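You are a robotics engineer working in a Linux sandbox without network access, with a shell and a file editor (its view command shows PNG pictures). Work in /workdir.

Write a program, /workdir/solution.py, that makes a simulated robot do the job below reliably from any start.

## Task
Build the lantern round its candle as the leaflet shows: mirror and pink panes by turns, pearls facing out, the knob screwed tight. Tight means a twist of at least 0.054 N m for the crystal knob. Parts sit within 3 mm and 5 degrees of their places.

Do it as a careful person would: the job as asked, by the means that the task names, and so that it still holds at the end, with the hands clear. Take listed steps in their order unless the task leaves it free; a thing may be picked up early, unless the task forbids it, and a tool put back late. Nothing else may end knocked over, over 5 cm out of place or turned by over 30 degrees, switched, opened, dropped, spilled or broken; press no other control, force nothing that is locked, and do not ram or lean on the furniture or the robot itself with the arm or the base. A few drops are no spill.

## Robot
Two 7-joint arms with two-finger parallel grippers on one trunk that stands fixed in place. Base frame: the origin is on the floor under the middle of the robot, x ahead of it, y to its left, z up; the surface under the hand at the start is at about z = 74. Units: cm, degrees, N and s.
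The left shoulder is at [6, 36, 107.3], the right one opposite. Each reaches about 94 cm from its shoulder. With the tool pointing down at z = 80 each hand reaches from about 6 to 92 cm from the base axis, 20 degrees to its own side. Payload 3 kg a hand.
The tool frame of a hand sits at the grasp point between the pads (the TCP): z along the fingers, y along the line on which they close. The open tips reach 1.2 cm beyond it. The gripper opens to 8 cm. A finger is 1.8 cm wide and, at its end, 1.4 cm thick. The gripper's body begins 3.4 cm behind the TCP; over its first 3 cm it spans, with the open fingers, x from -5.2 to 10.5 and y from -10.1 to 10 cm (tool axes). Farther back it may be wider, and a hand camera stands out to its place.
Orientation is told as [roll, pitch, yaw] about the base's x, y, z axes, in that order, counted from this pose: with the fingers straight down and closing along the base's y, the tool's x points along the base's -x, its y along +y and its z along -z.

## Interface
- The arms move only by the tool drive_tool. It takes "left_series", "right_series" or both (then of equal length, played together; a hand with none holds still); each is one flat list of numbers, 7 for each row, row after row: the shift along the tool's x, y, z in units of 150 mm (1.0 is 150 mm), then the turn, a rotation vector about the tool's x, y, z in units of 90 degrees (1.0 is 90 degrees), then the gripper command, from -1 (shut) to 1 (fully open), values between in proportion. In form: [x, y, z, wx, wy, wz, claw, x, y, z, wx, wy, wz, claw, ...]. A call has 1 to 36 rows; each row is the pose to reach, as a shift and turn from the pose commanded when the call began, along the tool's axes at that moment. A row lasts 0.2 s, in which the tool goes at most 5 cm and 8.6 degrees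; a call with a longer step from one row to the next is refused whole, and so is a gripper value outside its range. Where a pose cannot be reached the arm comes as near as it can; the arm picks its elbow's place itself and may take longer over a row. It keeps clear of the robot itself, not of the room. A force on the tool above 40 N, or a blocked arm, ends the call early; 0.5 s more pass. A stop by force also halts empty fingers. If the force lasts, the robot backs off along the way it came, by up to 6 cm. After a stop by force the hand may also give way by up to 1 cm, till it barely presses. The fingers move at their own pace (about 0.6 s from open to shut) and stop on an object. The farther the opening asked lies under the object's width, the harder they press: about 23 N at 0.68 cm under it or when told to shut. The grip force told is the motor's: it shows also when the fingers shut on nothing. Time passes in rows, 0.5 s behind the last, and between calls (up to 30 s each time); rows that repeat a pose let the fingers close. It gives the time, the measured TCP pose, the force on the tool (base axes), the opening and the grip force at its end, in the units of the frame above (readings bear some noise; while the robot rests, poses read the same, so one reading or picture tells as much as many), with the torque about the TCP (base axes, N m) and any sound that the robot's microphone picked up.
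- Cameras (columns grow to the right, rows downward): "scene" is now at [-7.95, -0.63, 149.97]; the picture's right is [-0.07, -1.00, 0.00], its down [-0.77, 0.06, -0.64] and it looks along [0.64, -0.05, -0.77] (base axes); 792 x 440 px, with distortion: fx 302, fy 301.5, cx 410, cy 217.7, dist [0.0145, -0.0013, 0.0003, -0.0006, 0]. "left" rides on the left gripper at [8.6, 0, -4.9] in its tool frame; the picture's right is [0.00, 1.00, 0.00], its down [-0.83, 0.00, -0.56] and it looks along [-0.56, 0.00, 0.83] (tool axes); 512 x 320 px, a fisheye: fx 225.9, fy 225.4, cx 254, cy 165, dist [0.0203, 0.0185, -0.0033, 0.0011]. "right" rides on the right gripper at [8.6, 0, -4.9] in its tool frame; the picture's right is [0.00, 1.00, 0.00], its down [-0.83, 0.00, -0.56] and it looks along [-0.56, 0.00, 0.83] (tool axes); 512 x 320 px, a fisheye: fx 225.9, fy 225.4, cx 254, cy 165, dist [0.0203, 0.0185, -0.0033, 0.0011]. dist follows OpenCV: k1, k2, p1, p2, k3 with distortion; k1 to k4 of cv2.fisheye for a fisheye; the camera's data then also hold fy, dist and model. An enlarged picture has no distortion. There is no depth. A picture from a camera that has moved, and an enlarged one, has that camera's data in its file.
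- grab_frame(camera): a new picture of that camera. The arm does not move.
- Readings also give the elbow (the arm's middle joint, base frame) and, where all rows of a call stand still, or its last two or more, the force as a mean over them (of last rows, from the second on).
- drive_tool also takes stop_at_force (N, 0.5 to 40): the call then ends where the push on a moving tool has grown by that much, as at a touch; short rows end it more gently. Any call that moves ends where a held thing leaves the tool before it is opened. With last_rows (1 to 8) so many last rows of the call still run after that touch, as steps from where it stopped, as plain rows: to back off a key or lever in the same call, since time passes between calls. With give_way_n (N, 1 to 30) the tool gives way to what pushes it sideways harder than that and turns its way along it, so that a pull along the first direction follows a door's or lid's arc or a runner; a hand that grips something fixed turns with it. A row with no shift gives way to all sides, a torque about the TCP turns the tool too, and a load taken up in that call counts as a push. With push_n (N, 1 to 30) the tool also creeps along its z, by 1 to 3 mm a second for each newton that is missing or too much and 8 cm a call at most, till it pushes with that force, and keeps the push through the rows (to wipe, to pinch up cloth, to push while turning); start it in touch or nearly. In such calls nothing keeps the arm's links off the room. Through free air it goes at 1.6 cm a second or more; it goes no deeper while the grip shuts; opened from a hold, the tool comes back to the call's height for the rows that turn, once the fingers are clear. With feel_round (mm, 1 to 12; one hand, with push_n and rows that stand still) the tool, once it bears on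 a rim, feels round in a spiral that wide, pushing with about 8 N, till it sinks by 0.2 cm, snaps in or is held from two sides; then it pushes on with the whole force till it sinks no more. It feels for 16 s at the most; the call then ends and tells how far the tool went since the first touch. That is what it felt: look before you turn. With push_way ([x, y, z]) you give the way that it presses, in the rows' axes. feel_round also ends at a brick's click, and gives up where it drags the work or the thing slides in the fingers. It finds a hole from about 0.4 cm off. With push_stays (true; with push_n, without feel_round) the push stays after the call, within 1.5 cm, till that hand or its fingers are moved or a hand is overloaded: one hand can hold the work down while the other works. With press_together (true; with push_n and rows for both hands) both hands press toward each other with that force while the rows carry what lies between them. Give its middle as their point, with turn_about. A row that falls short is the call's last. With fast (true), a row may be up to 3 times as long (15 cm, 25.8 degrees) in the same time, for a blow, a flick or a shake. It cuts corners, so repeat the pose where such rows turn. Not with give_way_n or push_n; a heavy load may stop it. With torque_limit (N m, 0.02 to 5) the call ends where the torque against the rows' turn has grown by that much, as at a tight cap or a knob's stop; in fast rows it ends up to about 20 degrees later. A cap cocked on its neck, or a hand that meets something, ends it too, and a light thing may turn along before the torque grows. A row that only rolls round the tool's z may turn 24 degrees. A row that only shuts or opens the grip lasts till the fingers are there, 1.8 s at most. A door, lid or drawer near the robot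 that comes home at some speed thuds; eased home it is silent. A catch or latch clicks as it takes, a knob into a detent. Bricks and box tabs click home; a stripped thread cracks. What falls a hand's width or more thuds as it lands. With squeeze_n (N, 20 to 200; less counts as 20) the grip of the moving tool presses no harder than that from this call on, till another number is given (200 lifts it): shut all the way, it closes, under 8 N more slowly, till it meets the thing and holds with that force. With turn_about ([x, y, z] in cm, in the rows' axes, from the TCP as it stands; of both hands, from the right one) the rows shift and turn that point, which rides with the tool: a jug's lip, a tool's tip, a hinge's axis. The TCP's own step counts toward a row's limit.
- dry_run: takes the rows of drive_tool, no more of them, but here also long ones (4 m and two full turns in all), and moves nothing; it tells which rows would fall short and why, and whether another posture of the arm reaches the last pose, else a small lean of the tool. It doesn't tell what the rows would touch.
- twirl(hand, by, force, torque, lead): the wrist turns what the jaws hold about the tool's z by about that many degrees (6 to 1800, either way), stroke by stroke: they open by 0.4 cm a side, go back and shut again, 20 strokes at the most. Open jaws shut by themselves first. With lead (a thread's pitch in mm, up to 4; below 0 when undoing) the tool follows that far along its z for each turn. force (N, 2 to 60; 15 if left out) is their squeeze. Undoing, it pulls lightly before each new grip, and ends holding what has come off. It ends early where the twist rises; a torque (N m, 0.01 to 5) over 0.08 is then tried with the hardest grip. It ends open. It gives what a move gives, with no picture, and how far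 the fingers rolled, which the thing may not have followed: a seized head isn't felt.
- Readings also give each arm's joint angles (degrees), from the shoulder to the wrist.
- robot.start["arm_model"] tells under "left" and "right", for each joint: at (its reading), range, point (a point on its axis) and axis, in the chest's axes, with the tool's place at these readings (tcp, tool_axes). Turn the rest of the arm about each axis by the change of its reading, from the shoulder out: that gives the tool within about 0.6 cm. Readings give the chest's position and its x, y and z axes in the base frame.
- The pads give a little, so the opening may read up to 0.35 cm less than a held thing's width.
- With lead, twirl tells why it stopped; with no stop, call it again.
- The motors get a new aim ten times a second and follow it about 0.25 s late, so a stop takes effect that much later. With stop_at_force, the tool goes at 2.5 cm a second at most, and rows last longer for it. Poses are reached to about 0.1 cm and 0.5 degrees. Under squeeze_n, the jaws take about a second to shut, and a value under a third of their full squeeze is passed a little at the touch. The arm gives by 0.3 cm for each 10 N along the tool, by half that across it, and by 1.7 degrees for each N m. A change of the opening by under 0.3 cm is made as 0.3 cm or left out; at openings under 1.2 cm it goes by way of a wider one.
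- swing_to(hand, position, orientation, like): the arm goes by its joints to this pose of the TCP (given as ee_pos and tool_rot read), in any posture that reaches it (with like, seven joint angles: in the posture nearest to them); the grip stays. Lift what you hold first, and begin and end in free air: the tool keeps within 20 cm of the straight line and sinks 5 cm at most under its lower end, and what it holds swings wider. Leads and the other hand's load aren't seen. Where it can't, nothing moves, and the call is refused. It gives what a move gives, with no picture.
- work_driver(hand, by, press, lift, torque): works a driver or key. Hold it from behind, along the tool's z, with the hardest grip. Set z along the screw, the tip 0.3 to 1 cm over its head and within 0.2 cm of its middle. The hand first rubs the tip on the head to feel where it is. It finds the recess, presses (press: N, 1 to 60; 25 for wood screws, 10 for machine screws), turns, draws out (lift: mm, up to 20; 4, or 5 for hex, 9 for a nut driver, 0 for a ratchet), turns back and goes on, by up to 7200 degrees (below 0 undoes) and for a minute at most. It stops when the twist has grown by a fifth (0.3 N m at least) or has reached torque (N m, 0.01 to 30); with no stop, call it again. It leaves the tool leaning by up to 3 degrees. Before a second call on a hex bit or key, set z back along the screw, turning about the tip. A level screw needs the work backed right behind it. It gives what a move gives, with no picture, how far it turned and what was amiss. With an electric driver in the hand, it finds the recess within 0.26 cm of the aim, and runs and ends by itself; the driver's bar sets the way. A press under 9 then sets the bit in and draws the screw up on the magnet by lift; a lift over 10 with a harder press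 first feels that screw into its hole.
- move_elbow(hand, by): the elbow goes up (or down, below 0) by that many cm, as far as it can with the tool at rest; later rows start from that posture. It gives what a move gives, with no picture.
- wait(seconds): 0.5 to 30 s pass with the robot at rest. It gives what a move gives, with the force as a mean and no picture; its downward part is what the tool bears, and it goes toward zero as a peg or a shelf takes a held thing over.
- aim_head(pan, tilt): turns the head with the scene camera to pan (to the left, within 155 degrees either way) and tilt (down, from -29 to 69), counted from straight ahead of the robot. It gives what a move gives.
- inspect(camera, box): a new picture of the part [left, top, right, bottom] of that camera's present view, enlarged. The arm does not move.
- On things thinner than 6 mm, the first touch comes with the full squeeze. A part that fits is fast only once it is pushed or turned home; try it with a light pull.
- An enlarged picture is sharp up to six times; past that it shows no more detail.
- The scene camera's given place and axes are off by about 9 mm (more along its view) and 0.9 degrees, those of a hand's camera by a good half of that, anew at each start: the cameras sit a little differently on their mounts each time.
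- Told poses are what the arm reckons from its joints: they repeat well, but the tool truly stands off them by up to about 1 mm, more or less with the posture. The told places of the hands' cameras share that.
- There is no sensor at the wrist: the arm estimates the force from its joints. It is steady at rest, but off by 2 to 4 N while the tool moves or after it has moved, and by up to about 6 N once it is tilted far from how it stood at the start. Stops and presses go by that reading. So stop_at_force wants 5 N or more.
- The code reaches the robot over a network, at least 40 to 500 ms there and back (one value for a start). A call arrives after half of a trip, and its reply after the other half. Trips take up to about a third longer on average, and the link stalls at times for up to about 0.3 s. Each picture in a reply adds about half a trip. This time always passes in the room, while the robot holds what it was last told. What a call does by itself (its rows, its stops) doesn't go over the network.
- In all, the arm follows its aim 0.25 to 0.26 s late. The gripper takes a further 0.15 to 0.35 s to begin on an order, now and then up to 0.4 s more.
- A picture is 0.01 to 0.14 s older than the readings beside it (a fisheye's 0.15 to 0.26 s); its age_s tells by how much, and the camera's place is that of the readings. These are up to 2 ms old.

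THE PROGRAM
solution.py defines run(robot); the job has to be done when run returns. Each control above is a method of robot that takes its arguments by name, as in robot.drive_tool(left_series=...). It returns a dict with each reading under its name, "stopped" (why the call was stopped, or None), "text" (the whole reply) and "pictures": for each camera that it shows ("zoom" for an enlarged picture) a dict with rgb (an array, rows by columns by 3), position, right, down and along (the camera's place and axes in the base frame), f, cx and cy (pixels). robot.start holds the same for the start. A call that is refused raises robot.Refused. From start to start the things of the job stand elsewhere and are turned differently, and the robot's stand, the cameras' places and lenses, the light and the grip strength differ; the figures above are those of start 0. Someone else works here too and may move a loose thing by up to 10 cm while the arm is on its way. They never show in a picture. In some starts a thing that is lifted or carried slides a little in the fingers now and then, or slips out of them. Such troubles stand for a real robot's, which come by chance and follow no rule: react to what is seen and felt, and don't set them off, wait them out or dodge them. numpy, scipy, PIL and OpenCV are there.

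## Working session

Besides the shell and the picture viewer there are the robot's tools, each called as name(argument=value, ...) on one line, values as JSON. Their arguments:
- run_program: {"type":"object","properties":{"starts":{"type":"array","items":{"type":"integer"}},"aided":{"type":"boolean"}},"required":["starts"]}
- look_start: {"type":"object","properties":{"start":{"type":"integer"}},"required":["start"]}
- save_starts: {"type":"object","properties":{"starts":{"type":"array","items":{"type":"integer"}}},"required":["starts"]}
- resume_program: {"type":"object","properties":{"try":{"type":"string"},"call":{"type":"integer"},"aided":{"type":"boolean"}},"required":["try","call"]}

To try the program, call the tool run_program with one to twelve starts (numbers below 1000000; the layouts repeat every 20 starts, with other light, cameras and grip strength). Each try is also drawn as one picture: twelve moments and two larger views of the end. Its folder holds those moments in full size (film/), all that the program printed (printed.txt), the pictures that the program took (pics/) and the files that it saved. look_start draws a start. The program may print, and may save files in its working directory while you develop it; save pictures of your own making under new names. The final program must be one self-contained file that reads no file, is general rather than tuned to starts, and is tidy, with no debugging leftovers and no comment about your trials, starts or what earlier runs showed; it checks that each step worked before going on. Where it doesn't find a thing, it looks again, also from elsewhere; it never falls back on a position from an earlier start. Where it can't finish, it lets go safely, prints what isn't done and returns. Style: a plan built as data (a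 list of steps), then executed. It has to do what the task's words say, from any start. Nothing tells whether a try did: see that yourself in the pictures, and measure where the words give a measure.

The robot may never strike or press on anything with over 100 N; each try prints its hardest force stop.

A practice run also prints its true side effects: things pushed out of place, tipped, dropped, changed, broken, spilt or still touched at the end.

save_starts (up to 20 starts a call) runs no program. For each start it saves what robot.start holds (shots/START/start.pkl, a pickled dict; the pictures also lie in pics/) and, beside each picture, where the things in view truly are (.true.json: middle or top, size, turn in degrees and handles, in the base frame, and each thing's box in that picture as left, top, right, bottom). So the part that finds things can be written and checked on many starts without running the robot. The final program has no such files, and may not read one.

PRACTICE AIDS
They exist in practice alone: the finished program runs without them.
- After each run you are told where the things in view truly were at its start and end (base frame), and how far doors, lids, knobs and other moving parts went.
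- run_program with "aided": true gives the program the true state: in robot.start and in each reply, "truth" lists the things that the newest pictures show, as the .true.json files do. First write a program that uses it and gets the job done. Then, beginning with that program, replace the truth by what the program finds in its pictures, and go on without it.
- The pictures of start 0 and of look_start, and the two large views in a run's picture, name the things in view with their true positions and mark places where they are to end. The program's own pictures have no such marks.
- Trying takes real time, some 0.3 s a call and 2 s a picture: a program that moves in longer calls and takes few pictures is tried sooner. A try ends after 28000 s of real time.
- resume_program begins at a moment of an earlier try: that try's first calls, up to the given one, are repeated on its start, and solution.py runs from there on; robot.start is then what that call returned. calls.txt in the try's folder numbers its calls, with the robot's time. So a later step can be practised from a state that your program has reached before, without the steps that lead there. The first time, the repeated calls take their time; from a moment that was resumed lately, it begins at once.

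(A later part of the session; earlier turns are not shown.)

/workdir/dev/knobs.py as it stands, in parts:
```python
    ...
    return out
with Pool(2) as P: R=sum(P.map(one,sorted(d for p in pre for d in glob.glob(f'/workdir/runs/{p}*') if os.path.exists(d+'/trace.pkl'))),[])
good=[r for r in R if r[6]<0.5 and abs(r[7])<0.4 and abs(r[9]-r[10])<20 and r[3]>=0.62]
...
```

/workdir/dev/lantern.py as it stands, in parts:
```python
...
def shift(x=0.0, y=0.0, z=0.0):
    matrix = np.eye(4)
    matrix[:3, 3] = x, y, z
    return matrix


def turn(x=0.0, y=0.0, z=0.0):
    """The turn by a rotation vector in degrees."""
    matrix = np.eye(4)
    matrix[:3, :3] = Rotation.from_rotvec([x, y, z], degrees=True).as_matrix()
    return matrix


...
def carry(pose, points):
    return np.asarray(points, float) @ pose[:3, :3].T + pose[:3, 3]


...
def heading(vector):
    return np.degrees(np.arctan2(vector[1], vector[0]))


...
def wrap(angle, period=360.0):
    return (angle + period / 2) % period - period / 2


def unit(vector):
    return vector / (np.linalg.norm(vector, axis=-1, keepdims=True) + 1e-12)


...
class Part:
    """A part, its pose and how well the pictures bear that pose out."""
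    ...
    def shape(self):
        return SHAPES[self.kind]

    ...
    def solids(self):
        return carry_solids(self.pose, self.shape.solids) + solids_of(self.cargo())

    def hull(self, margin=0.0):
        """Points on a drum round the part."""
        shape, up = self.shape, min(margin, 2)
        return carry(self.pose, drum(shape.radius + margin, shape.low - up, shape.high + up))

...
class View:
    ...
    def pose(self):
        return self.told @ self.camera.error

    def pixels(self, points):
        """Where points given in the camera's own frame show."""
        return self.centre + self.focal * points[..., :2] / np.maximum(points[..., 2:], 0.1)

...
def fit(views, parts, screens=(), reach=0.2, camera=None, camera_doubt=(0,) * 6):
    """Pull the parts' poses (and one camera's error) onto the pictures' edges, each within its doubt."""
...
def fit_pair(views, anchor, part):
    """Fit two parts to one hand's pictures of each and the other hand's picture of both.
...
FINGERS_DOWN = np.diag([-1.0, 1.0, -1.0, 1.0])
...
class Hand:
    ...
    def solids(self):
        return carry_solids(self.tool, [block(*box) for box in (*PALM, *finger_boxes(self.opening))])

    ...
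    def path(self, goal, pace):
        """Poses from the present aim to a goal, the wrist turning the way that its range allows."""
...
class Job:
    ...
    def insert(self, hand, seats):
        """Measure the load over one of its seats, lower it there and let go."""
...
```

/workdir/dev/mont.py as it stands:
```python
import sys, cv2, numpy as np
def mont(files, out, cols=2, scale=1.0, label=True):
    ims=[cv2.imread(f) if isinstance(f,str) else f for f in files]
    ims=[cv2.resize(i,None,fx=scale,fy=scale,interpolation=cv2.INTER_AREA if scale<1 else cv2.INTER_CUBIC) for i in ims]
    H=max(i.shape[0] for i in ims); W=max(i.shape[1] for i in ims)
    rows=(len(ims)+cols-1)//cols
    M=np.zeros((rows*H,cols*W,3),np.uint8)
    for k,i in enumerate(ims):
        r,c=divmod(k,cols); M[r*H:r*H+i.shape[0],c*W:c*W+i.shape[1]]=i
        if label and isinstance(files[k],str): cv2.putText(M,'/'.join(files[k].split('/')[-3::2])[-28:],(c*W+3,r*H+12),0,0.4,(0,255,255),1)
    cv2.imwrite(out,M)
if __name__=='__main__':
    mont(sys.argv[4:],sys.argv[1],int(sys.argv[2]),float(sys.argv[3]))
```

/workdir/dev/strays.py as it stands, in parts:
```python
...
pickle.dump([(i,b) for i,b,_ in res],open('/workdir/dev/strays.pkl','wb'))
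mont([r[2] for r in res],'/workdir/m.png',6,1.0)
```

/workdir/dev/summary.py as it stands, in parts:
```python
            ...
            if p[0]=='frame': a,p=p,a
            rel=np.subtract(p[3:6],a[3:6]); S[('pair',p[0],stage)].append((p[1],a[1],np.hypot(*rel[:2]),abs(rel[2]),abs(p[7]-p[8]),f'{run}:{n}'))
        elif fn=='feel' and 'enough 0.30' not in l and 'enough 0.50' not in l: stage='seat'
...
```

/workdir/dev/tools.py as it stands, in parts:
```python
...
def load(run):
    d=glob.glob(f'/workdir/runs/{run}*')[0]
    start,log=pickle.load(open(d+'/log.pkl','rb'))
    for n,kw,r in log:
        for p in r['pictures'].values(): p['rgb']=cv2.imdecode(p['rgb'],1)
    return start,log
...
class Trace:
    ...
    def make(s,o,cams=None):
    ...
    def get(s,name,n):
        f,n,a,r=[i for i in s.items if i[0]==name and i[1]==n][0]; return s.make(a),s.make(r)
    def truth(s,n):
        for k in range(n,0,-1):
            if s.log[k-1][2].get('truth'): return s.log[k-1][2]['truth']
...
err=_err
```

View /workdir/runs/023_start112/film.png

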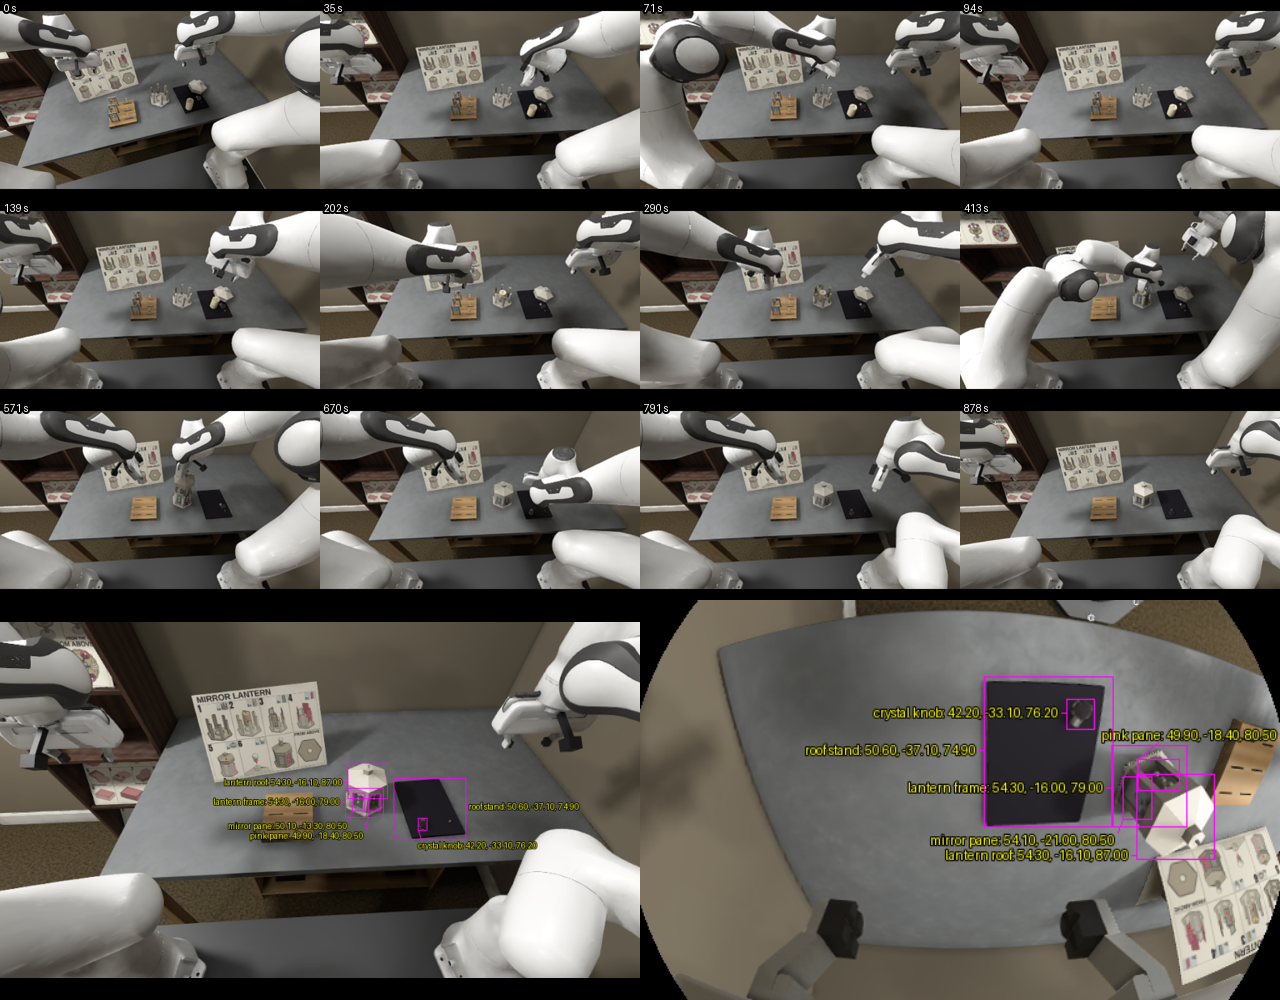

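```bash
cd /workdir && cat dev/calls.py; grep -v 'read_slot\|scan' runs/023_start112/out.txt | tail -42 | cut -c1-170; sed -n '/Done: stand the candle/,/Done: slide a mirror pane into side 1/p' runs/023_start108/out.txt | cut -c1-190
```

```text
import pickle,sys,glob
st,log=pickle.load(open(glob.glob('/workdir/runs/'+sys.argv[1]+'*')[0]+'/log.pkl','rb'))
name=sys.argv[2]
for r in sys.argv[3:]:
  a,b=map(int,r.split('-'))
  for i in range(a,b+1):
    n,kw,q=log[i-1]
    s=[k for k in kw if 'series' in k]
    if s:
        s=s[0].split('_')[0]; P=q[s+'_ee_pos']; o=sorted([o for o in q.get('truth',[]) if name in o['name']],key=lambda o:sum((a-b)**2 for a,b in zip(o['centre'],P)))[:1]
        print(i,s[0],len(kw[s+'_series'])//7,q['time_s'],P,q[s+'_tool_rot'],'o',q[s+'_opening'],'f',q[s+'_finger_force'],q[s+'_contact_force'],[(x['centre'],x['tilt']) for x in o],(q['stopped'] or '')[:40])
   [308] feel left x1 short 0.32 (enough 2.32) at [ 50.04 -18.19  84.16] t 507.9
   [318] fit_pair 1.2s: frame 0.87/905 err -0.02 0.01 0.13 yaw 0.3 tilt 0.0/0 | pink pane 0.75/300 err -0.03 0.08 0.12 yaw 0.3 tilt 0.0/0
Done: slide a pink pane into side 4
   [332] identify 1.7s: roof 0.91/444 err -0.05 -0.13 0.13 yaw -0.4 tilt 9.2/9
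   [336] home_in 0.3s: roof 0.88/208 err -0.03 -0.18 0.13 yaw -0.4 tilt 9.1/9
   [338] feel right x1 short 0.07 (enough 0.30) at [ 57.17 -46.11  81.41] t 559.7
   [350] fit_pair 1.6s: frame 0.72/703 err -0.03 -0.15 0.09 yaw 0.3 tilt 0.0/0 | roof 0.83/343 err -0.06 -0.06 0.15 yaw 0.5 tilt 1.3/1
   [352] feel right x1 short 1.12 (enough 1.27) at [ 54.3  -16.18  90.39] t 584.5
   [361] home_in 0.4s: roof 0.91/422 err -0.00 -0.09 0.16 yaw 0.3 tilt 0.1/0
Done: put the roof on
   [373] identify 0.8s: knob 0.94/161 err -0.04 -0.17 0.19 yaw -0.2 tilt 80.0/80
   [377] home_in 0.2s: knob 0.90/82 err -0.04 -0.14 0.19 yaw 0.4 tilt 80.0/80
   [379] feel right x1 short 0.11 (enough 0.30) at [ 46.41 -41.92  77.3 ] t 627.4
   [385] feel right x1 short 0.29 (enough 0.50) at [ 41.78 -32.82  77.22] t 639.3
   [400] identify 1.0s: knob 0.97/159 err 0.00 -0.10 0.15 yaw 0.4 tilt 80.0/80
   [404] home_in 0.3s: knob 0.95/60 err -0.11 -0.00 0.15 yaw 9.2 tilt 80.0/80
   [406] feel right x1 short 0.01 (enough 0.30) at [ 41.46 -32.86  76.86] t 678.1
   [409] drive_tool: right hand out of reach, approached as far as the arm can: row 4 (row 4: joint 6, 7 at its end (1 is at the shoulder); short by 3.0 cm and 0.0 degree
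  set the knob on the stud: the right hand did not get to [ 41. -33.  98.]: it is out of reach
   [410] drive_tool: right hand out of reach, approached as far as the arm can: row 1 (row 1: joint 6, 7 at its end (1 is at the shoulder); short by 1.3 cm and 0.0 degree
  the right hand did not get to [ 41. -33.  98.]: it is out of reach
   [413] feel right x1 short 0.31 (enough 0.50) at [ 41.45 -32.91  76.88] t 690.6
   [416] drive_tool: right hand out of reach, approached as far as the arm can: row 2 (row 2: the arm would meet the robot's body; short by 1.7 cm and 0.0 degrees)
  set the knob on the stud: the right hand did not get to [ 40. -33.  97.]: it is out of reach
   [417] drive_tool: right hand out of reach, approached as far as the arm can: row 1 (row 1: the arm would meet the robot's body; short by 1.5 cm and 0.0 degrees)
  the right hand did not get to [ 40. -33.  98.]: it is out of reach
   [430] identify 1.0s: knob 0.96/158 err -0.06 -0.13 0.25 yaw 0.6 tilt 80.0/80
   [432] drive_tool: right hand out of reach, approached as far as the arm can: row 5 (row 5: joint 7 at its end (1 is at the shoulder); short by 3.4 cm and 0.0 degrees)
  set the knob on the stud: the right hand did not get to [ 42. -33.  81.]: it is out of reach
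   [448] identify 1.0s: knob 0.93/159 err -0.03 -0.10 0.21 yaw -1.5 tilt 80.0/80
   [450] drive_tool: right hand out of reach, approached as far as the arm can: row 5 (row 5: joint 7 at its end (1 is at the shoulder); short by 3.2 cm and 0.0 degrees)
  set the knob on the stud: the right hand did not get to [ 42. -33.  81.]: it is out of reach
   [465] identify 1.0s: knob 0.94/162 err 0.00 -0.10 0.17 yaw -1.0 tilt 80.0/80
   [467] drive_tool: right hand out of reach, approached as far as the arm can: row 5 (row 5: joint 7 at its end (1 is at the shoulder); short by 3.4 cm and 0.0 degrees)
  set the knob on the stud: the right hand did not get to [ 42. -33.  81.]: it is out of reach
   [482] identify 0.9s: knob 0.94/158 err -0.06 -0.12 0.24 yaw 0.6 tilt 80.0/80
   [484] drive_tool: right hand out of reach, approached as far as the arm can: row 5 (row 5: joint 7 at its end (1 is at the shoulder); short by 3.4 cm and 0.0 degrees)
  set the knob on the stud: the right hand did not get to [ 42. -33.  81.]: it is out of reach
   [499] identify 0.9s: knob 0.94/159 err -0.05 -0.09 0.19 yaw -0.2 tilt 80.0/80
   [501] drive_tool: right hand out of reach, approached as far as the arm can: row 5 (row 5: joint 7 at its end (1 is at the shoulder); short by 3.4 cm and 0.0 degrees)
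  set the knob on the stud: the right hand did not get to [ 42. -33.  81.]: it is out of reach
Not done: set the knob on the stud; screw the knob tight; take the hands away
Done: stand the candle in the ring
   [105] scan 1.5s: stand 0.41@57,12 0.39@57,12 0.25@57,11
   [111] identify 0.7s: stand 0.79/440 err 0.08 0.03 0.09 yaw -0.0 tilt 0.0/0
   [120] home_in 0.6s: stand 0.82/660 err 0.09 0.03 0.05 yaw -0.0 tilt 0.0/0
   [120] read_slot 0.0s: (-4, -6) pink pane 0.00/0 err 0.09 0.06 0.05 yaw -0.0 tilt 0.0/0
   [120] read_slot 0.0s: (4, -6) mirror pane 0.00/0 err 0.00 -0.02 0.05 yaw -0.0 tilt 0.0/0
   [120] read_slot 0.0s: (-4, 0) pink pane 0.00/0 err 0.05 -0.00 0.05 yaw -0.0 tilt 0.0/0
   [120] read_slot 0.0s: (4, 0) mirror pane 0.00/0 err 0.06 0.02 0.05 yaw -0.0 tilt 0.0/0
   [120] read_slot 0.0s: (-4, 6) pink pane 0.00/0 err 0.00 0.03 0.05 yaw -0.0 tilt 0.0/0
   [120] read_slot 0.0s: (4, 6) mirror pane 0.00/0 err 0.02 0.05 0.05 yaw -0.0 tilt 0.0/0
   [125] home_in 0.2s: stand 0.93/172 err 0.09 0.01 0.05 yaw 0.0 tilt 0.0/0
   [127] feel left x1 short 0.04 (enough 0.30) at [63.71 15.33 83.57] t 194.2
   [138] fit_pair 1.0s: frame 0.88/1070 err 0.07 -0.04 0.12 yaw -0.0 tilt 0.0/0 | mirror pane 0.79/367 err 0.12 0.01 0.16 yaw 2.1 tilt 0.5/0
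  slide a mirror pane into side 1: the mirror pane has its pearls on the other face
   [147] fit_pair 1.1s: frame 0.89/1130 err 0.06 -0.02 0.15 yaw 0.0 tilt 0.0/0 | mirror pane 0.87/357 err 0.41 0.13 0.14 yaw 179.1 tilt 0.4/0
  slide a mirror pane into side 1: the mirror pane has its pearls on the other face
   [156] fit_pair 1.1s: frame 0.88/1094 err 0.03 -0.03 0.12 yaw -0.0 tilt 0.0/0 | mirror pane 0.86/363 err 0.13 0.03 0.04 yaw 1.5 tilt 0.2/0
  slide a mirror pane into side 1: the mirror pane has its pearls on the other face
   [165] fit_pair 1.2s: frame 0.88/1120 err 0.06 -0.03 0.14 yaw 0.0 tilt 0.0/0 | mirror pane 0.85/353 err 0.46 0.09 0.18 yaw -179.8 tilt 0.1/0
  slide a mirror pane into side 1: the mirror pane has its pearls on the other face
   [174] fit_pair 1.1s: frame 0.87/1077 err 0.04 -0.05 0.14 yaw -0.0 tilt 0.0/0 | mirror pane 0.90/324 err 0.04 0.01 0.10 yaw -0.6 tilt 0.2/0
   [176] feel left x1 short 0.38 (enough 0.60) at [62.85 -6.53 84.19] t 268.9
   [186] fit_pair 1.0s: frame 0.86/1066 err 0.05 -0.01 0.14 yaw -0.0 tilt 0.0/0 | mirror pane 0.85/227 err 0.08 0.05 0.13 yaw -0.0 tilt 0.0/0
Done: slide a mirror pane into side 1
```

```bash
cd /workdir && python3 - <<'EOF'
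import pickle,glob
st,log=pickle.load(open('runs/023_start112/log.pkl','rb'))
for i in list(range(374,420))+[430,431,432]:
    n,kw,q=log[i-1]
    if 'right_series' in kw:
        o=[x for x in q.get('truth',[]) if 'knob' in x['name']]
        print(i,len(kw['right_series'])//7,q['right_ee_pos'],q['right_tool_rot'],q['right_joint angles'],q['right_elbow'],[(x['centre'],x['tilt'],x['yaw']) for x in o])
EOF
```

```text
374 4 [46.36, -41.98, 98.15] [-0.1, 0.3, 26.7] [4.2, -17.0, -12.8, 151.1, -5.6, 45.8, -30.8] [4.6, -37.91, 139.9] [([46.8, -41.6, 76.2], 80, 27.0)]
375 6 [46.4, -41.97, 81.76] [0.3, -0.1, 26.8] [5.1, 10.0, -11.9, 154.0, 8.3, 16.5, -41.4] [19.49, -36.5, 137.0] [([46.8, -41.6, 76.2], 80, 27.0)]
378 2 [46.4, -41.95, 80.76] [0.0, -0.5, 27.4] [4.2, 11.9, -10.5, 153.9, 10.3, 14.1, -43.4] [20.5, -36.41, 136.48] [([46.8, -41.6, 76.2], 80, 27.0)]
379 8 [46.41, -41.92, 77.3] [-0.4, -0.2, 27.4] [1.6, 18.9, -6.9, 152.4, 13.3, 8.8, -45.5] [24.01, -36.48, 134.6] [([46.8, -41.6, 76.2], 80, 27.0)]
380 3 [46.39, -41.9, 77.26] [-0.2, 0.0, 27.4] [1.7, 18.9, -7.0, 152.2, 13.2, 9.2, -45.3] [23.99, -36.5, 134.49] [([46.8, -41.7, 76.3], 80, 32.0)]
381 2 [46.4, -41.94, 80.23] [-0.2, 0.1, 27.4] [4.7, 13.0, -10.9, 153.6, 9.5, 13.7, -42.5] [21.12, -36.31, 136.31] [([46.8, -41.7, 79.2], 80, 31.0)]
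382 5 [46.32, -41.98, 98.19] [-0.2, 0.0, 27.5] [5.8, -17.3, -14.4, 151.3, -6.2, 45.6, -31.2] [4.41, -38.2, 139.8] [([46.7, -41.7, 97.2], 80, 31.0)]
383 6 [41.78, -32.82, 98.11] [-0.1, -0.1, -19.8] [3.4, -25.9, 1.9, 159.5, 0.9, 46.3, 24.3] [-0.4, -36.11, 139.31] [([42.2, -33.0, 97.1], 80, -16.0)]
384 5 [41.76, -32.86, 80.19] [-0.1, 0.0, -20.2] [2.8, 8.1, 1.7, 162.3, -2.2, 9.6, 26.9] [18.59, -35.09, 137.41] [([42.2, -33.0, 79.2], 80, -16.0)]
385 11 [41.78, -32.82, 77.22] [-0.1, 0.0, -20.0] [4.0, 15.1, 0.4, 160.8, -3.3, 4.1, 27.7] [22.2, -34.79, 135.69] [([42.2, -33.0, 76.2], 80, -16.0)]
386 3 [41.78, -32.82, 77.22] [-0.1, 0.0, -20.1] [3.9, 15.1, 0.4, 160.8, -3.3, 4.1, 27.6] [22.11, -34.81, 135.69] [([42.2, -33.0, 76.2], 80, -21.0)]
387 3 [41.8, -32.83, 80.71] [-0.1, -0.1, -20.0] [2.8, 7.0, 1.8, 162.6, -2.0, 10.4, 26.6] [18.0, -35.1, 137.69] [([42.2, -33.0, 76.2], 80, -21.0)]
388 5 [41.83, -32.81, 97.1] [-0.1, -0.1, -20.1] [3.0, -24.6, 2.4, 160.2, 1.2, 44.3, 24.3] [0.28, -35.99, 139.51] [([42.2, -33.0, 76.2], 80, -21.0)]
389 3 [38.2, -30.21, 102.9] [-2.6, 5.5, -20.2] [5.3, -33.7, 4.5, 156.2, 3.2, 63.6, 27.5] [-4.7, -36.29, 138.2] [([42.2, -33.0, 76.2], 80, -21.0)]
392 14 [40.74, -38.94, 102.61] [2.7, 1.2, 70.3] [16.6, -33.0, -20.9, 155.1, -13.3, 59.8, -64.1] [-3.5, -41.91, 138.0] [([42.2, -33.0, 76.2], 80, -21.0)]
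395 14 [38.8, -30.61, 103.29] [-2.8, 5.4, -20.7] [4.1, -32.9, 5.0, 155.0, 3.2, 64.0, 27.2] [-4.31, -35.98, 138.31] [([42.2, -33.0, 76.2], 80, -21.0)]
398 13 [39.78, -39.45, 102.8] [0.1, 0.1, 69.3] [16.2, -37.4, -22.0, 158.2, -15.6, 58.2, -62.4] [-5.79, -42.6, 136.98] [([42.2, -33.0, 76.2], 80, -21.0)]
401 14 [41.54, -32.87, 98.18] [0.0, -21.8, -20.7] [-6.2, -35.4, 16.5, 172.9, -3.1, 22.4, 32.5] [-5.6, -32.4, 137.61] [([42.2, -33.0, 76.2], 80, -21.0)]
402 6 [41.63, -32.86, 81.39] [-0.1, -21.9, -20.5] [-75.8, 21.5, 68.3, 158.8, -113.0, 25.0, 118.1] [17.01, -48.09, 135.61] [([42.2, -33.0, 76.2], 80, -21.0)]
405 3 [41.47, -32.84, 80.34] [-0.3, -21.8, -11.8] [-78.8, 29.2, 67.6, 158.6, -119.5, 28.1, 109.9] [16.99, -52.3, 133.3] [([42.2, -33.0, 76.2], 80, -21.0)]
406 7 [41.46, -32.86, 76.86] [0.0, -22.1, -11.9] [-80.2, 46.1, 63.5, 157.8, -127.1, 41.4, 106.2] [17.6, -59.7, 126.61] [([42.2, -33.0, 76.2], 80, -21.0)]
407 3 [41.45, -32.88, 76.87] [0.0, -22.1, -11.9] [-80.2, 46.1, 63.6, 157.8, -127.1, 41.4, 106.2] [17.6, -59.7, 126.61] [([42.2, -33.1, 76.2], 80, -23.0)]
408 2 [41.49, -32.92, 79.8] [0.0, -22.1, -11.9] [-85.4, 40.7, 70.7, 159.9, -120.8, 37.8, 103.7] [15.59, -58.02, 129.5] [([42.3, -33.1, 79.2], 80, -23.0)]
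409 5 [41.44, -32.97, 91.51] [0.1, -22.1, -11.9] [-81.9, -35.6, 72.3, 157.0, -104.4, -32.7, 119.8] [11.49, -18.7, 134.5] [([42.2, -33.2, 90.9], 80, -24.0)]
410 4 [41.4, -32.95, 91.77] [0.1, -22.6, -11.9] [-80.9, -36.0, 71.2, 157.4, -104.2, -32.8, 119.6] [11.08, -18.6, 134.41] [([42.2, -33.2, 91.2], 80, -25.0)]
411 3 [41.49, -32.85, 81.95] [0.3, -22.0, -11.8] [-70.0, 16.0, 61.5, 157.5, -119.7, 15.7, 117.4] [17.1, -45.29, 136.59] [([42.3, -33.1, 81.3], 80, -25.0)]
412 1 [41.41, -32.85, 79.88] [0.2, -22.0, -11.7] [-71.2, 25.0, 61.0, 157.2, -123.1, 23.4, 116.1] [18.32, -49.7, 134.3] [([42.2, -33.1, 79.2], 80, -25.0)]
413 12 [41.45, -32.91, 76.88] [0.3, -22.0, -11.7] [-80.3, 46.1, 63.4, 157.7, -127.1, 41.0, 105.8] [17.51, -59.68, 126.6] [([42.2, -33.1, 76.2], 80, -25.0)]
414 3 [41.45, -32.9, 76.88] [0.3, -22.0, -11.7] [-80.3, 46.1, 63.4, 157.7, -127.1, 41.0, 105.8] [17.51, -59.68, 126.6] [([42.2, -33.1, 76.2], 80, -19.0)]
415 3 [40.15, -32.7, 80.09] [0.3, -21.9, -11.8] [-87.7, 39.6, 72.3, 162.0, -121.4, 37.2, 104.5] [14.71, -57.7, 130.11] [([42.2, -33.1, 76.2], 80, -19.0)]
416 5 [40.15, -32.6, 85.19] [0.3, -22.1, -11.8] [-113.4, 3.1, 106.1, 160.6, -114.0, 4.6, 117.2] [13.5, -38.6, 139.02] [([42.2, -33.1, 76.2], 80, -19.0)]
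417 7 [40.1, -32.69, 85.53] [0.3, -22.1, -11.8] [-116.9, 6.3, 108.6, 162.2, -109.5, 7.0, 110.7] [12.61, -40.3, 138.98] [([42.2, -33.1, 76.2], 80, -19.0)]
418 3 [40.29, -32.52, 97.15] [-0.1, -22.4, -11.8] [-137.1, 45.7, 133.9, 171.0, -66.6, 39.4, 64.8] [-3.59, -53.01, 133.47] [([42.2, -33.1, 76.2], 80, -19.0)]
419 6 [37.92, -31.89, 102.99] [-1.3, 6.1, -6.4] [-123.3, 49.4, 133.8, 154.8, -32.7, 73.9, 42.7] [-0.2, -56.21, 132.2] [([42.2, -33.1, 76.2], 80, -19.0)]
431 16 [41.53, -33.06, 98.11] [0.2, -22.0, -18.6] [-130.1, 48.3, 129.7, 167.5, -68.6, 47.2, 72.8] [-2.08, -55.52, 132.31] [([42.2, -33.1, 76.2], 80, -19.0)]
432 6 [41.55, -33.02, 84.78] [-0.2, -22.1, -18.3] [-130.4, -1.4, 124.6, 158.9, -107.5, 4.0, 119.6] [14.7, -36.21, 138.82] [([42.2, -33.1, 76.2], 80, -19.0)]
```

```bash
cd /workdir && cat dev/ik.py; cat dev/reach.py; cat dev/tools.py
```

```text
import sys; sys.path.insert(0,'/workdir/dev')
from tools import *
ST=pickle.load(open('/workdir/shots/0/start.pkl','rb')); AM=ST['arm_model']; CH=np.array(ST['chest position'])
def fk(side,q,links=False):
    m=AM[side]; T=np.eye(4); pts=[]
    for at,p,a,v in zip(m['at'],m['point'],m['axis'],q):
        pts.append(carry(T,p)+CH); T=T@shift(*p)@turn(*np.multiply(a,v-at))@shift(*-np.array(p))
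    t=shift(*m['tcp']); t[:3,:3]=np.array(m['tool_axes']).T
    t=shift(*CH)@T@t
    return (t,np.array(pts)) if links else t
def ik(side,goal,q0,w=0.003):
    lo,hi=np.array(AM[side]['range']).T
    f=lambda q:np.r_[six_of(between(goal,fk(side,q)))*[1,1,1,.3,.3,.3],w*(q-q0)]
    r=least_squares(f,np.clip(q0,lo+3.1,hi-3.1),bounds=(lo+3,hi-3)); return r.x,np.linalg.norm(r.fun[:6])
if __name__=='__main__':
    for s in ('left','right'): print(s,AM[s]['range'],fk(s,ST[s+'_joint angles'])[:3].round(2).tolist())
    rows=[]
    for d in sorted(glob.glob('/workdir/runs/01[57]*')):
        st,log=pickle.load(open(d+'/log.pkl','rb'))
        for name,kw,q in log:
            if name=='drive_tool':
                for s,sg in (('left',1),('right',-1)):
                    if s+'_series' in kw:
                        p=np.array(q[s+'_ee_pos']); e=q[s+'_elbow']; rows.append((sg,*p,span(p,(6,36*sg,0)),*e,*q[s+'_joint angles']))
    A=np.array(rows)
    for sg in (1,-1):
        B=A[A[:,0]==sg][:,1:]; print('x y z d | elbow | joints'); print(np.percentile(B,[0,1,50,99,100],axis=0).round())
import sys,os; sys.path.insert(0,'/workdir/dev')
from tools import *
D=pickle.load(open('/workdir/dev/drops.pkl','rb')); R=pickle.load(open('/workdir/dev/strays.pkl','rb'))
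class Rb:
    def __init__(s,k): s.start=pickle.load(open(f'/workdir/shots/{k}/start.pkl','rb'))
class Done(Exception): pass
for i,best in R:
    run,n,pics,things,level,at,o=D[i]
    p=min(best,key=lambda p:np.linalg.norm(p.place-o['centre']))
    if np.linalg.norm(p.place-o['centre'])>1: print(i,'not found'); continue
    roll=heading(p.pose[2])+90; p0=p; p=replace(p,pose=p.pose@turn(z=roll)); assert abs(p.pose[2,0])<1e-6
    print(i,o['name'][:4],o['tilt'],f'roll {roll:.0f} z {p.place[2]-level:.1f}',end=': ')
    for empty in (False,True):
        p=replace(p0,pose=p0.pose@turn(z=roll))
        job=Job(Rb(0)); job.level=level; job.things={t.kind:replace(t,riders=() if empty and t.kind=='stand' else t.riders) for t in things}
        ch=job.choose; got={}; ok=False
        def spy(parts,grasps,goals=()):
            got['goal']=goals[0]; got['c']=ch(parts,grasps,goals); raise Done
        for k in range(4):
            try:
                hand,part,grasp,grip=ch([p,replace(p,pose=p.pose@turn(y=180))],[FALLEN_PANE_GRASP]); t=part.pose@grip
                k=[j for j,g in enumerate(grasp.tools) if g is grip][0]; near=job.obstacles(p); ok=True
                print(f'{hand.side} along {([1]*3+[-1.6]*5+[-4.2]*5)[k]} pitch {-15*([0,1,2]+[0,1,2,3,4]*2)[k]} lean {180-tilt_of(t):.0f} strain {hand.strain(t):.0f} body {room(t,HAND_BODY,near):.1f} fingers {room(t,finger_boxes(6.5),near):.1f} ',end=''); break
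            except Blocked: pass
            try: t,slide=job.way_out(job.hand_for(p.place),p)
            except Blocked: print('BLOCKED',end=' || '); break
            near=job.obstacles(p)
            print(place_of(slide)[:2].round(),f'lean {180-tilt_of(t):.0f} body {room(t,HAND_BODY,near):.1f}/{room(slide@t,HAND_BODY,near):.1f}',end=' | '); p=p.carried(slide)
        if ok: break
    print()
import sys,pickle,glob,time; sys.path.insert(0,'/workdir/dev')
import numpy as np, cv2
from lantern import *
from mont import mont
np.set_printoptions(precision=2,suppress=True,linewidth=170)
def load(run):
    d=glob.glob(f'/workdir/runs/{run}*')[0]
    start,log=pickle.load(open(d+'/log.pkl','rb'))
    for n,kw,r in log:
        for p in r['pictures'].values(): p['rgb']=cv2.imdecode(p['rgb'],1)
    return start,log
def overlay(view,items,s=1.0,text=''):
    im=cv2.resize(view.rgb[...,::-1],None,fx=s,fy=s,interpolation=cv2.INTER_CUBIC if s>=1 else cv2.INTER_AREA)
    for k,(shape,pose) in enumerate(items):
        for a in view.pixels(view.outline(shape,pose)[1]):
            if np.abs(a).max()<5000: cv2.circle(im,(int(((a[0]+.5)*s-.5)*16),int(((a[1]+.5)*s-.5)*16)),13,[(0,0,255),(0,255,0),(255,0,0),(255,0,255)][k%4],-1,cv2.LINE_AA,4)
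    cv2.putText(im,text,(3,13),0,.45,(0,255,255),1)
    return im
def tpose(truth,name):
    o=[o for o in truth if name in o['name']][0]; return o

class Trace:
    def __init__(s,run):
        s.dir=glob.glob(f'/workdir/runs/{run}*')[0]
        s.start,s.log=pickle.load(open(s.dir+'/log.pkl','rb')); s.items=pickle.load(open(s.dir+'/trace.pkl','rb'))
    def pic(s,n):
        p=dict(s.log[n-1][2]['pictures']['zoom']); p['rgb']=cv2.imdecode(p['rgb'],1); return p
    def make(s,o,cams=None):
        cams={} if cams is None else cams
        if isinstance(o,dict) and o.get('t')=='View':
            if o['name'] not in cams:
                c=cams[o['name']]=Camera(o['name'],s.start['pictures'][o['name']]); c.error=o['error'].copy(); c.doubt=o['doubt']
            v=View(s.pic(o['n']),cams[o['name']],o['screens']); v.n=o['n']; return v
        if isinstance(o,dict) and o.get('t')=='Camera':
            c=cams[o['name']]=Camera(o['name'],s.start['pictures'][o['name']]); c.error=o['error'].copy(); return c
        if isinstance(o,dict) and o.get('t')=='Part': return Part(o['kind'],o['pose'].copy(),o['doubt'],s.make(o['riders']),o['share'],o['count'])
        if isinstance(o,(list,tuple)): return type(o)(s.make(x,cams) for x in o)
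        return o
    def calls(s,name): return [n for f,n,a,r in s.items if f==name]
    def get(s,name,n):
        f,n,a,r=[i for i in s.items if i[0]==name and i[1]==n][0]; return s.make(a),s.make(r)
    def truth(s,n):
        for k in range(n,0,-1):
            if s.log[k-1][2].get('truth'): return s.log[k-1][2]['truth']
_src=open('/workdir/dev/trace.py').read(); exec(_src[_src.index('_NAMES ='):_src.index('def _say')])
def say(p,truth):
    e=_err(p,truth); return f'{p.kind} {p.share:.2f}/{p.count}'+(f' err {e[0][0]:.2f} {e[0][1]:.2f} {e[0][2]:.2f} yaw {e[1]:.1f} tilt {e[2]:.1f}/{e[3]}' if e else '')
err=_err
```

```bash
cd /workdir && cat > dev/postures.py <<'EOF'
import sys; sys.path.insert(0,'/workdir/dev')
from ik import *
import os
print(AM['right']['range'])
for d in sorted(x for p in sys.argv[1].split(',') for x in glob.glob(f'/workdir/runs/{p}*')):
    st,log=pickle.load(open(d+'/log.pkl','rb')); out=[]
    for s in ('left','right'):
        Q=np.array([[i+1,*q[s+'_joint angles'],*q[s+'_ee_pos']] for i,(n,kw,q) in enumerate(log) if s+'_series' in kw])
        odd=(np.abs(Q[:,3])>60)|(np.abs(Q[:,5])>60)
        out.append(f'{s[0]} j3 {Q[:,3].min():.0f}..{Q[:,3].max():.0f} j4 ..{Q[:,4].max():.0f} j5 {Q[:,5].min():.0f}..{Q[:,5].max():.0f} j6 {Q[:,6].min():.0f}.. j7 {Q[:,7].min():.0f}..{Q[:,7].max():.0f} odd {odd.sum()}'+(f'@{Q[odd][0,0]:.0f}' if odd.any() else ''))
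    print(os.path.basename(d).replace('_start','/'),' | '.join(out), 'short:',sum('out of reach' in q['text'] for n,kw,q in log if 'text' in q))
EOF
python3 dev/postures.py 017,023
```

```text
[[-164.0, 164.0], [-99.0, 99.0], [-164.0, 164.0], [6.0, 174.0], [-164.0, 164.0], [-33.0, 179.0], [-209.0, 119.0]]
017/71 l j3 -15..46 j4 ..147 j5 -35..36 j6 24.. j7 -179..111 odd 0 | r j3 -32..31 j4 ..166 j5 -26..32 j6 5.. j7 -129..105 odd 0 short: 0
017/72 l j3 -14..46 j4 ..154 j5 -36..38 j6 21.. j7 -186..105 odd 0 | r j3 -63..128 j4 ..174 j5 -24..36 j6 -24.. j7 -135..96 odd 6@184 short: 0
017/73 l j3 -13..36 j4 ..146 j5 -33..32 j6 26.. j7 -148..100 odd 0 | r j3 -15..39 j4 ..146 j5 -32..33 j6 20.. j7 -110..102 odd 0 short: 0
017/74 l j3 -23..36 j4 ..146 j5 -33..32 j6 29.. j7 -150..100 odd 0 | r j3 -14..33 j4 ..147 j5 -29..34 j6 21.. j7 -114..102 odd 0 short: 0
017/75 l j3 -11..45 j4 ..165 j5 -30..35 j6 19.. j7 -173..93 odd 0 | r j3 -12..146 j4 ..174 j5 -52..52 j6 -23.. j7 -117..98 odd 11@296 short: 0
017/76 l j3 -14..34 j4 ..147 j5 -32..33 j6 29.. j7 -164..72 odd 0 | r j3 -23..33 j4 ..147 j5 -30..35 j6 20.. j7 -199..110 odd 0 short: 0
017/77 l j3 -10..45 j4 ..154 j5 -33..37 j6 22.. j7 -158..102 odd 0 | r j3 -37..133 j4 ..162 j5 -48..118 j6 8.. j7 -165..99 odd 35@373 short: 0
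017/78 l j3 -15..36 j4 ..152 j5 -32..35 j6 23.. j7 -156..101 odd 0 | r j3 -114..37 j4 ..156 j5 -31..82 j6 -1.. j7 -165..120 odd 21@376 short: 0
017/79 l j3 -19..36 j4 ..148 j5 -31..33 j6 24.. j7 -196..95 odd 0 | r j3 -23..29 j4 ..151 j5 -28..31 j6 -19.. j7 -182..103 odd 0 short: 0
017/80 l j3 -13..41 j4 ..163 j5 -33..37 j6 18.. j7 -165..92 odd 0 | r j3 -58..27 j4 ..169 j5 -89..55 j6 6.. j7 -160..119 odd 7@380 short: 0
017/81 l j3 -19..44 j4 ..154 j5 -33..38 j6 22.. j7 -199..95 odd 0 | r j3 -47..28 j4 ..162 j5 -88..36 j6 -10.. j7 -153..120 odd 5@447 short: 0
017/82 l j3 -17..43 j4 ..164 j5 -34..36 j6 18.. j7 -150..116 odd 0 | r j3 -142..139 j4 ..174 j5 -68..112 j6 -25.. j7 -210..98 odd 48@127 short: 0
023/102 l j3 -14..47 j4 ..157 j5 -34..39 j6 19.. j7 -147..120 odd 0 | r j3 -45..48 j4 ..167 j5 -20..142 j6 3.. j7 -209..97 odd 6@412 short: 0
023/103 l j3 -22..32 j4 ..152 j5 -32..33 j6 22.. j7 -149..104 odd 0 | r j3 -27..48 j4 ..158 j5 -107..35 j6 7.. j7 -115..111 odd 6@384 short: 0
023/104 l j3 -20..38 j4 ..160 j5 -23..32 j6 17.. j7 -170..119 odd 0 | r j3 -34..139 j4 ..166 j5 -25..125 j6 4.. j7 -115..100 odd 44@403 short: 0
023/105 l j3 -13..42 j4 ..149 j5 -33..35 j6 23.. j7 -197..96 odd 0 | r j3 -15..34 j4 ..156 j5 -30..30 j6 14.. j7 -116..105 odd 0 short: 0
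023/106 l j3 -15..30 j4 ..154 j5 -30..32 j6 22.. j7 -169..84 odd 0 | r j3 -22..69 j4 ..146 j5 -86..31 j6 18.. j7 -124..111 odd 11@369 short: 0
023/107 l j3 -9..137 j4 ..172 j5 -44..39 j6 14.. j7 -173..105 odd 12@280 | r j3 -129..23 j4 ..167 j5 -98..54 j6 7.. j7 -184..101 odd 49@384 short: 1
023/108 l j3 -12..55 j4 ..146 j5 -40..37 j6 26.. j7 -195..102 odd 0 | r j3 -20..132 j4 ..158 j5 -45..116 j6 11.. j7 -169..105 odd 17@411 short: 0
023/109 l j3 -12..35 j4 ..151 j5 -32..34 j6 23.. j7 -178..104 odd 0 | r j3 -26..23 j4 ..155 j5 -29..33 j6 16.. j7 -114..104 odd 0 short: 0
023/110 l j3 -16..35 j4 ..152 j5 -31..34 j6 23.. j7 -151..100 odd 0 | r j3 -68..150 j4 ..161 j5 -62..40 j6 -18.. j7 -157..105 odd 30@194 short: 0
023/111 l j3 -18..41 j4 ..147 j5 -32..35 j6 24.. j7 -181..109 odd 0 | r j3 -41..31 j4 ..166 j5 -22..33 j6 6.. j7 -130..106 odd 0 short: 0
023/112 l j3 -14..50 j4 ..154 j5 -36..42 j6 21.. j7 -185..106 odd 0 | r j3 -46..137 j4 ..173 j5 -127..31 j6 -33.. j7 -131..120 odd 61@402 short: 9
023/113 l j3 -14..32 j4 ..146 j5 -30..32 j6 26.. j7 -150..99 odd 0 | r j3 -37..19 j4 ..146 j5 -23..33 j6 21.. j7 -116..111 odd 0 short: 0
```

```bash
cd /workdir && cat > dev/odd.py <<'EOF'
import sys; sys.path.insert(0,'/workdir/dev')
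from ik import *
import os
for d in sorted(x for p in sys.argv[1].split(',') for x in glob.glob(f'/workdir/runs/{p}*')):
    st,log=pickle.load(open(d+'/log.pkl','rb'))
    for s in ('left','right'):
        was=False; prev=None
        for i,(n,kw,q) in enumerate(log):
            if s+'_series' not in kw: continue
            j=q[s+'_joint angles']; odd=abs(j[2])>60 or abs(j[4])>60
            f=lambda q:' '.join(f'{v:.0f}' for v in q[s+'_ee_pos'])+' | '+' '.join(f'{v:.0f}' for v in q[s+'_tool_rot'])+' | '+' '.join(f'{v:.0f}' for v in q[s+'_joint angles'])
            if odd and not was: print(os.path.basename(d).replace('_start','/'),s[0],i+1,f(prev),' -> ',f(q))
            was=odd; prev=q
EOF
python3 dev/odd.py 023
```

```text
023/102 r 412 43 -39 98 | 0 -22 22 | -32 -34 31 167 53 33 -68  ->  43 -39 81 | 0 -22 22 | -21 11 23 151 121 4 -141
023/103 r 384 53 -19 98 | -0 -22 -0 | -4 -8 24 149 -16 18 35  ->  53 -19 81 | 0 -22 -1 | -3 22 14 137 -90 9 99
023/104 r 403 44 -24 98 | 0 -22 9 | -2 -26 26 166 21 17 -4  ->  44 -24 81 | -0 -22 9 | -75 -41 114 152 115 24 -71
023/104 r 429 44 -31 103 | 0 0 82 | -38 -36 44 150 28 61 -97  ->  45 -24 98 | -0 0 56 | -42 -33 60 150 35 54 -66
023/104 r 438 45 -24 98 | 0 0 68 | -39 -30 57 150 32 52 -75  ->  49 1 98 | 0 0 96 | -75 -22 112 120 25 54 -72
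023/106 r 369 53 -12 81 | -0 0 130 | -16 31 40 130 -40 31 -76  ->  53 -12 97 | -0 0 130 | -35 7 62 130 -9 47 -97
023/106 r 377 53 -19 102 | 0 0 92 | -30 -8 50 132 8 54 -78  ->  45 -12 103 | -0 -0 3 | -36 -27 65 137 29 59 7
023/106 r 394 53 -13 98 | 0 -22 134 | -28 12 50 122 13 60 -120  ->  46 -11 102 | 0 0 -12 | -41 -28 69 135 30 59 21
023/106 r 400 51 -19 102 | 0 -0 78 | -30 -12 50 135 12 54 -66  ->  46 -10 103 | -0 0 -11 | -40 -28 69 134 30 60 22
023/106 r 416 53 -12 83 | -0 -22 132 | -18 31 40 127 2 38 -114  ->  52 -12 83 | -0 52 140 | 36 24 4 130 -82 53 -32
023/107 l 280 35 25 98 | 0 0 -109 | -15 -47 40 166 34 58 -113  ->  47 -1 98 | 0 -0 -63 | -64 -30 101 122 36 56 -46
023/107 r 384 37 -18 98 | -0 -22 130 | 78 -41 -59 157 -16 54 -92  ->  37 -18 81 | 0 -22 130 | 123 -26 -110 160 -14 22 -105
023/107 r 430 36 -24 103 | 2 2 82 | 56 -42 -33 157 -24 65 -40  ->  37 -18 98 | 0 -22 129 | 80 -44 -62 156 -19 54 -89
023/107 r 448 33 -16 103 | -2 2 -10 | 92 -56 -52 155 -41 75 81  ->  38 -24 103 | 2 2 80 | 95 -78 -62 151 -58 95 -10
023/107 r 457 37 -24 104 | 2 2 82 | 95 -80 -59 152 -56 97 -10  ->  36 -18 98 | -0 0 79 | 103 -76 -68 154 -65 86 0
023/108 r 411 51 -29 97 | 0 -0 170 | -37 -11 47 143 11 45 -169  ->  45 -27 102 | 0 0 7 | -52 -44 61 147 42 66 -28
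023/108 r 418 49 -35 102 | 0 -0 74 | -51 -26 50 143 24 57 -92  ->  45 -27 103 | 0 0 -15 | -54 -50 62 146 46 71 -8
023/108 r 425 50 -35 103 | 0 -0 74 | -52 -26 52 142 24 57 -92  ->  51 -28 98 | -0 -22 -11 | -55 -41 74 153 59 32 -17
023/108 r 474 58 -8 97 | 0 0 78 | -26 26 58 114 -27 55 -32  ->  58 -8 101 | 0 0 78 | -28 22 61 112 -22 60 -35
023/110 r 194 48 -26 106 | -0 -26 75 | 49 -32 -42 150 3 44 -68  ->  61 -26 106 | -0 -26 105 | 66 16 -68 112 40 76 -123
023/110 r 389 46 -23 98 | 0 -22 -10 | -28 -31 56 161 33 22 9  ->  46 -23 81 | -0 -22 -10 | -115 -20 141 161 6 -14 32
023/110 r 420 46 -23 81 | 0 -0 62 | -48 26 57 148 -53 27 -8  ->  46 -23 78 | 0 -0 63 | -40 31 47 145 -62 25 -1
023/110 r 423 46 -23 81 | 0 0 62 | -47 27 55 147 -54 27 -6  ->  46 -23 98 | 0 0 63 | -97 32 115 147 -36 54 -18
023/112 r 402 42 -33 98 | 0 -22 -21 | -6 -35 16 173 -3 22 32  ->  42 -33 81 | -0 -22 -20 | -76 22 68 159 -113 25 118
```

```bash
cd /workdir && cat > dev/wrist.py <<'EOF'
import sys; sys.path.insert(0,'/workdir/dev')
from ik import *
R=[]
for d in sorted(glob.glob('/workdir/runs/023*')+glob.glob('/workdir/runs/021*')):
    st,log=pickle.load(open(d+'/log.pkl','rb'))
    for s,sg in (('left',1),('right',-1)):
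        for n,kw,q in log:
            if s+'_series' in kw:
                T=shift(*q[s+'_ee_pos']); T[:3,:3]=Rotation.from_euler('xyz',q[s+'_tool_rot'],degrees=True).as_matrix(); T=T@FINGERS_DOWN
                R.append((sg,T,np.array(q[s+'_joint angles']),np.array(q[s+'_elbow'])))
pickle.dump(R,open('/tmp/poses.pkl','wb'))
def model(sg,T,U,F,k):
    S=np.array([6,36*sg,107.3]); way=carry(T,(0,0,-21))-S; d=np.linalg.norm(way)
    ang=np.degrees(np.arccos(np.clip((U*U+d*d-F*F)/(2*U*d),-1,1)))
    E=S+U*carry(turn(*ang*unit(np.cross(way,Z))),unit(way))
    return E,carry(np.linalg.inv(T),E+k*unit(way*[1,1,0]))
for U,F,k in ((32.7,42,0),(32.7,42,8),(38,41,0),(40,40,0),(42,40,0)):
    A=[]
    for sg,T,j,e in R:
        if abs(j[2])>25: continue
        E,(x,y,z)=model(sg,T,U,F,k)
        A.append((np.hypot(x,y),j[5],wrap(heading((x,y))*sg+j[6]),wrap(heading((x,y))*sg-j[6]),j[4],sg))
    A=np.array(A); lo=A[:,1]<25
    p=np.polyfit(A[lo,0],A[lo,1],1); print(U,F,k,'j6 fit',p,'res',np.percentile(np.abs(np.polyval(p,A[lo,0])-A[lo,1]),[50,90,99]))
    for sg in (1,-1):
        B=A[A[:,5]==sg]; print('  ',sg,np.percentile(B[:,2],[1,10,50,90,99]),np.percentile(B[:,3],[1,10,50,90,99]))
EOF
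python3 dev/wrist.py
```

```text
32.7 42 0 j6 fit [  1.15 -11.87] res [ 1.68  3.61 10.88]
   1 [-175.48 -159.35  -94.26  101.15  175.6 ] [-12.71  -8.95  -2.48   3.7    8.78]
   -1 [-171.5  -144.86  -80.14   59.12  152.76] [-14.13  -7.79  -1.05   5.89  17.81]
32.7 42 8 j6 fit [ 1.49 -8.83] res [1.   2.29 8.6 ]
   1 [-175.78 -159.41  -94.01  101.54  175.61] [-12.71  -8.75  -2.51   3.14   7.64]
   -1 [-173.12 -145.27  -80.58   57.83  155.4 ] [-13.9   -7.52  -0.97   4.58  14.17]
38 41 0 j6 fit [ 1.26 -7.5 ] res [1.06 2.8  7.29]
   1 [-175.8  -159.34  -92.44  106.19  176.57] [-12.71  -8.49  -2.54   2.94   7.51]
   -1 [-172.01 -145.27  -80.47   57.91  156.22] [-14.18  -7.59  -1.08   4.18  14.11]
40 40 0 j6 fit [ 1.3 -4.7] res [1.05 3.04 6.18]
   1 [-175.58 -159.34  -91.93  106.84  176.47] [-12.73  -8.51  -2.67   2.81   7.51]
   -1 [-172.06 -145.14  -80.48   57.74  156.29] [-14.04  -7.76  -1.16   4.05  14.11]
42 40 0 j6 fit [ 1.28 -1.82] res [0.98 3.23 9.87]
   1 [-175.46 -159.26  -91.59  109.23  176.26] [-12.75  -8.54  -2.75   2.75   7.51]
   -1 [-171.63 -145.04  -80.48   57.53  156.02] [-16.19  -7.93  -1.2    4.1   15.19]
```

```bash
cd /workdir && cat > dev/faces.py <<'EOF'
import sys,os; sys.path.insert(0,'/workdir/dev')
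from tools import *
import lantern
from multiprocessing import Pool
def one(d):
    T=Trace(os.path.basename(d)); out=[]
    for f,n,a,r in T.items:
        if f!='fit_pair' or 'pane' not in a[2]['kind'] or a[2]['pose'][2,3]<86: continue
        views,anchor,part=T.make(a); base,p=lantern.fit_pair(views,anchor,part); e=err(p,T.truth(n))
        if e is None: continue
        right=abs(e[1])<90
        ways=[fit(views,[Part(p.kind,p.pose@turn(z=yaw))],base.solids())[0] for yaw in ((0,180) if right else (180,0))]
        out.append((os.path.basename(d).replace('_start','/'),n,p.kind,right,[w.count*(w.share-.5) for w in ways],[(w.share,w.count) for w in ways],p.pose,base.pose,[v.camera.error for v in views]))
    return out
if __name__=='__main__':
    with Pool(2) as P: R=sum(P.map(one,sorted(d for p in sys.argv[1].split(',') for d in glob.glob(f'/workdir/runs/{p}*') if os.path.exists(d+'/trace.pkl'))),[])
    pickle.dump(R,open('/workdir/dev/faces.pkl','wb'))
    for kind in ('mirror pane','pink pane'):
        for right in (True,False):
            D=sorted((r[4][0]-r[4][1],r[0],r[1]) for r in R if r[2]==kind and r[3]==right)
            print(kind,'assumed right' if right else 'assumed wrong',len(D),[f'{a:.0f} {b}:{c}' for a,b,c in D[:6]],np.median([d[0] for d in D]) if D else '')
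EOF
timeout 560 python3 dev/faces.py 021,023
```

```text
mirror pane assumed right 41 ['-66 021/92:308', '-6 023/108:138', '-5 023/108:156', '6 023/104:199', '12 023/106:139', '20 023/110:140'] 64.50000000000001
mirror pane assumed wrong 4 ['-60 021/84:244', '-29 021/88:238', '37 023/108:147', '38 023/108:165'] 4.000000000000007
pink pane assumed right 38 ['63 023/111:291', '71 023/107:287', '76 023/111:260', '80 023/102:289', '82 023/107:257', '83 023/111:230'] 110.50000000000003
pink pane assumed wrong 1 ['-120 021/89:486'] -120.00000000000003
```

```bash
cd /workdir && cat > /tmp/f.py <<'EOF'
import sys,os; sys.path.insert(0,'/workdir/dev')
from tools import *
R=pickle.load(open('/workdir/dev/faces.pkl','rb')); ims=[]
for run,n in (('023/108',138),('023/104',199),('023/106',139),('021/92',308)):
    r=[r for r in R if r[0]==run and r[1]==n][0]; T=Trace(run.replace('/','_start'))
    (views,a,p),_=T.get('fit_pair',n)
    views[-1].camera=copy(views[-1].camera); views[-1].camera.error=r[8][-1]
    for v in views[1:]:
        pts=v.pixels(carry(np.linalg.inv(v.pose),Part(r[2],r[6]).hull(0.5))); lo=np.maximum(pts.min(0),0).astype(int); hi=pts.max(0).astype(int)
        im=v.rgb[lo[1]:hi[1],lo[0]:hi[0],::-1].copy(); s=380/im.shape[0]; ims.append(cv2.resize(im,None,fx=s,fy=s,interpolation=cv2.INTER_CUBIC)); cv2.putText(ims[-1],f'{run}:{n}',(3,13),0,.45,(0,255,255),1)
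mont(ims,'/workdir/m.png',4,1)
EOF
python3 /tmp/f.py
```

```text
(no output)
```

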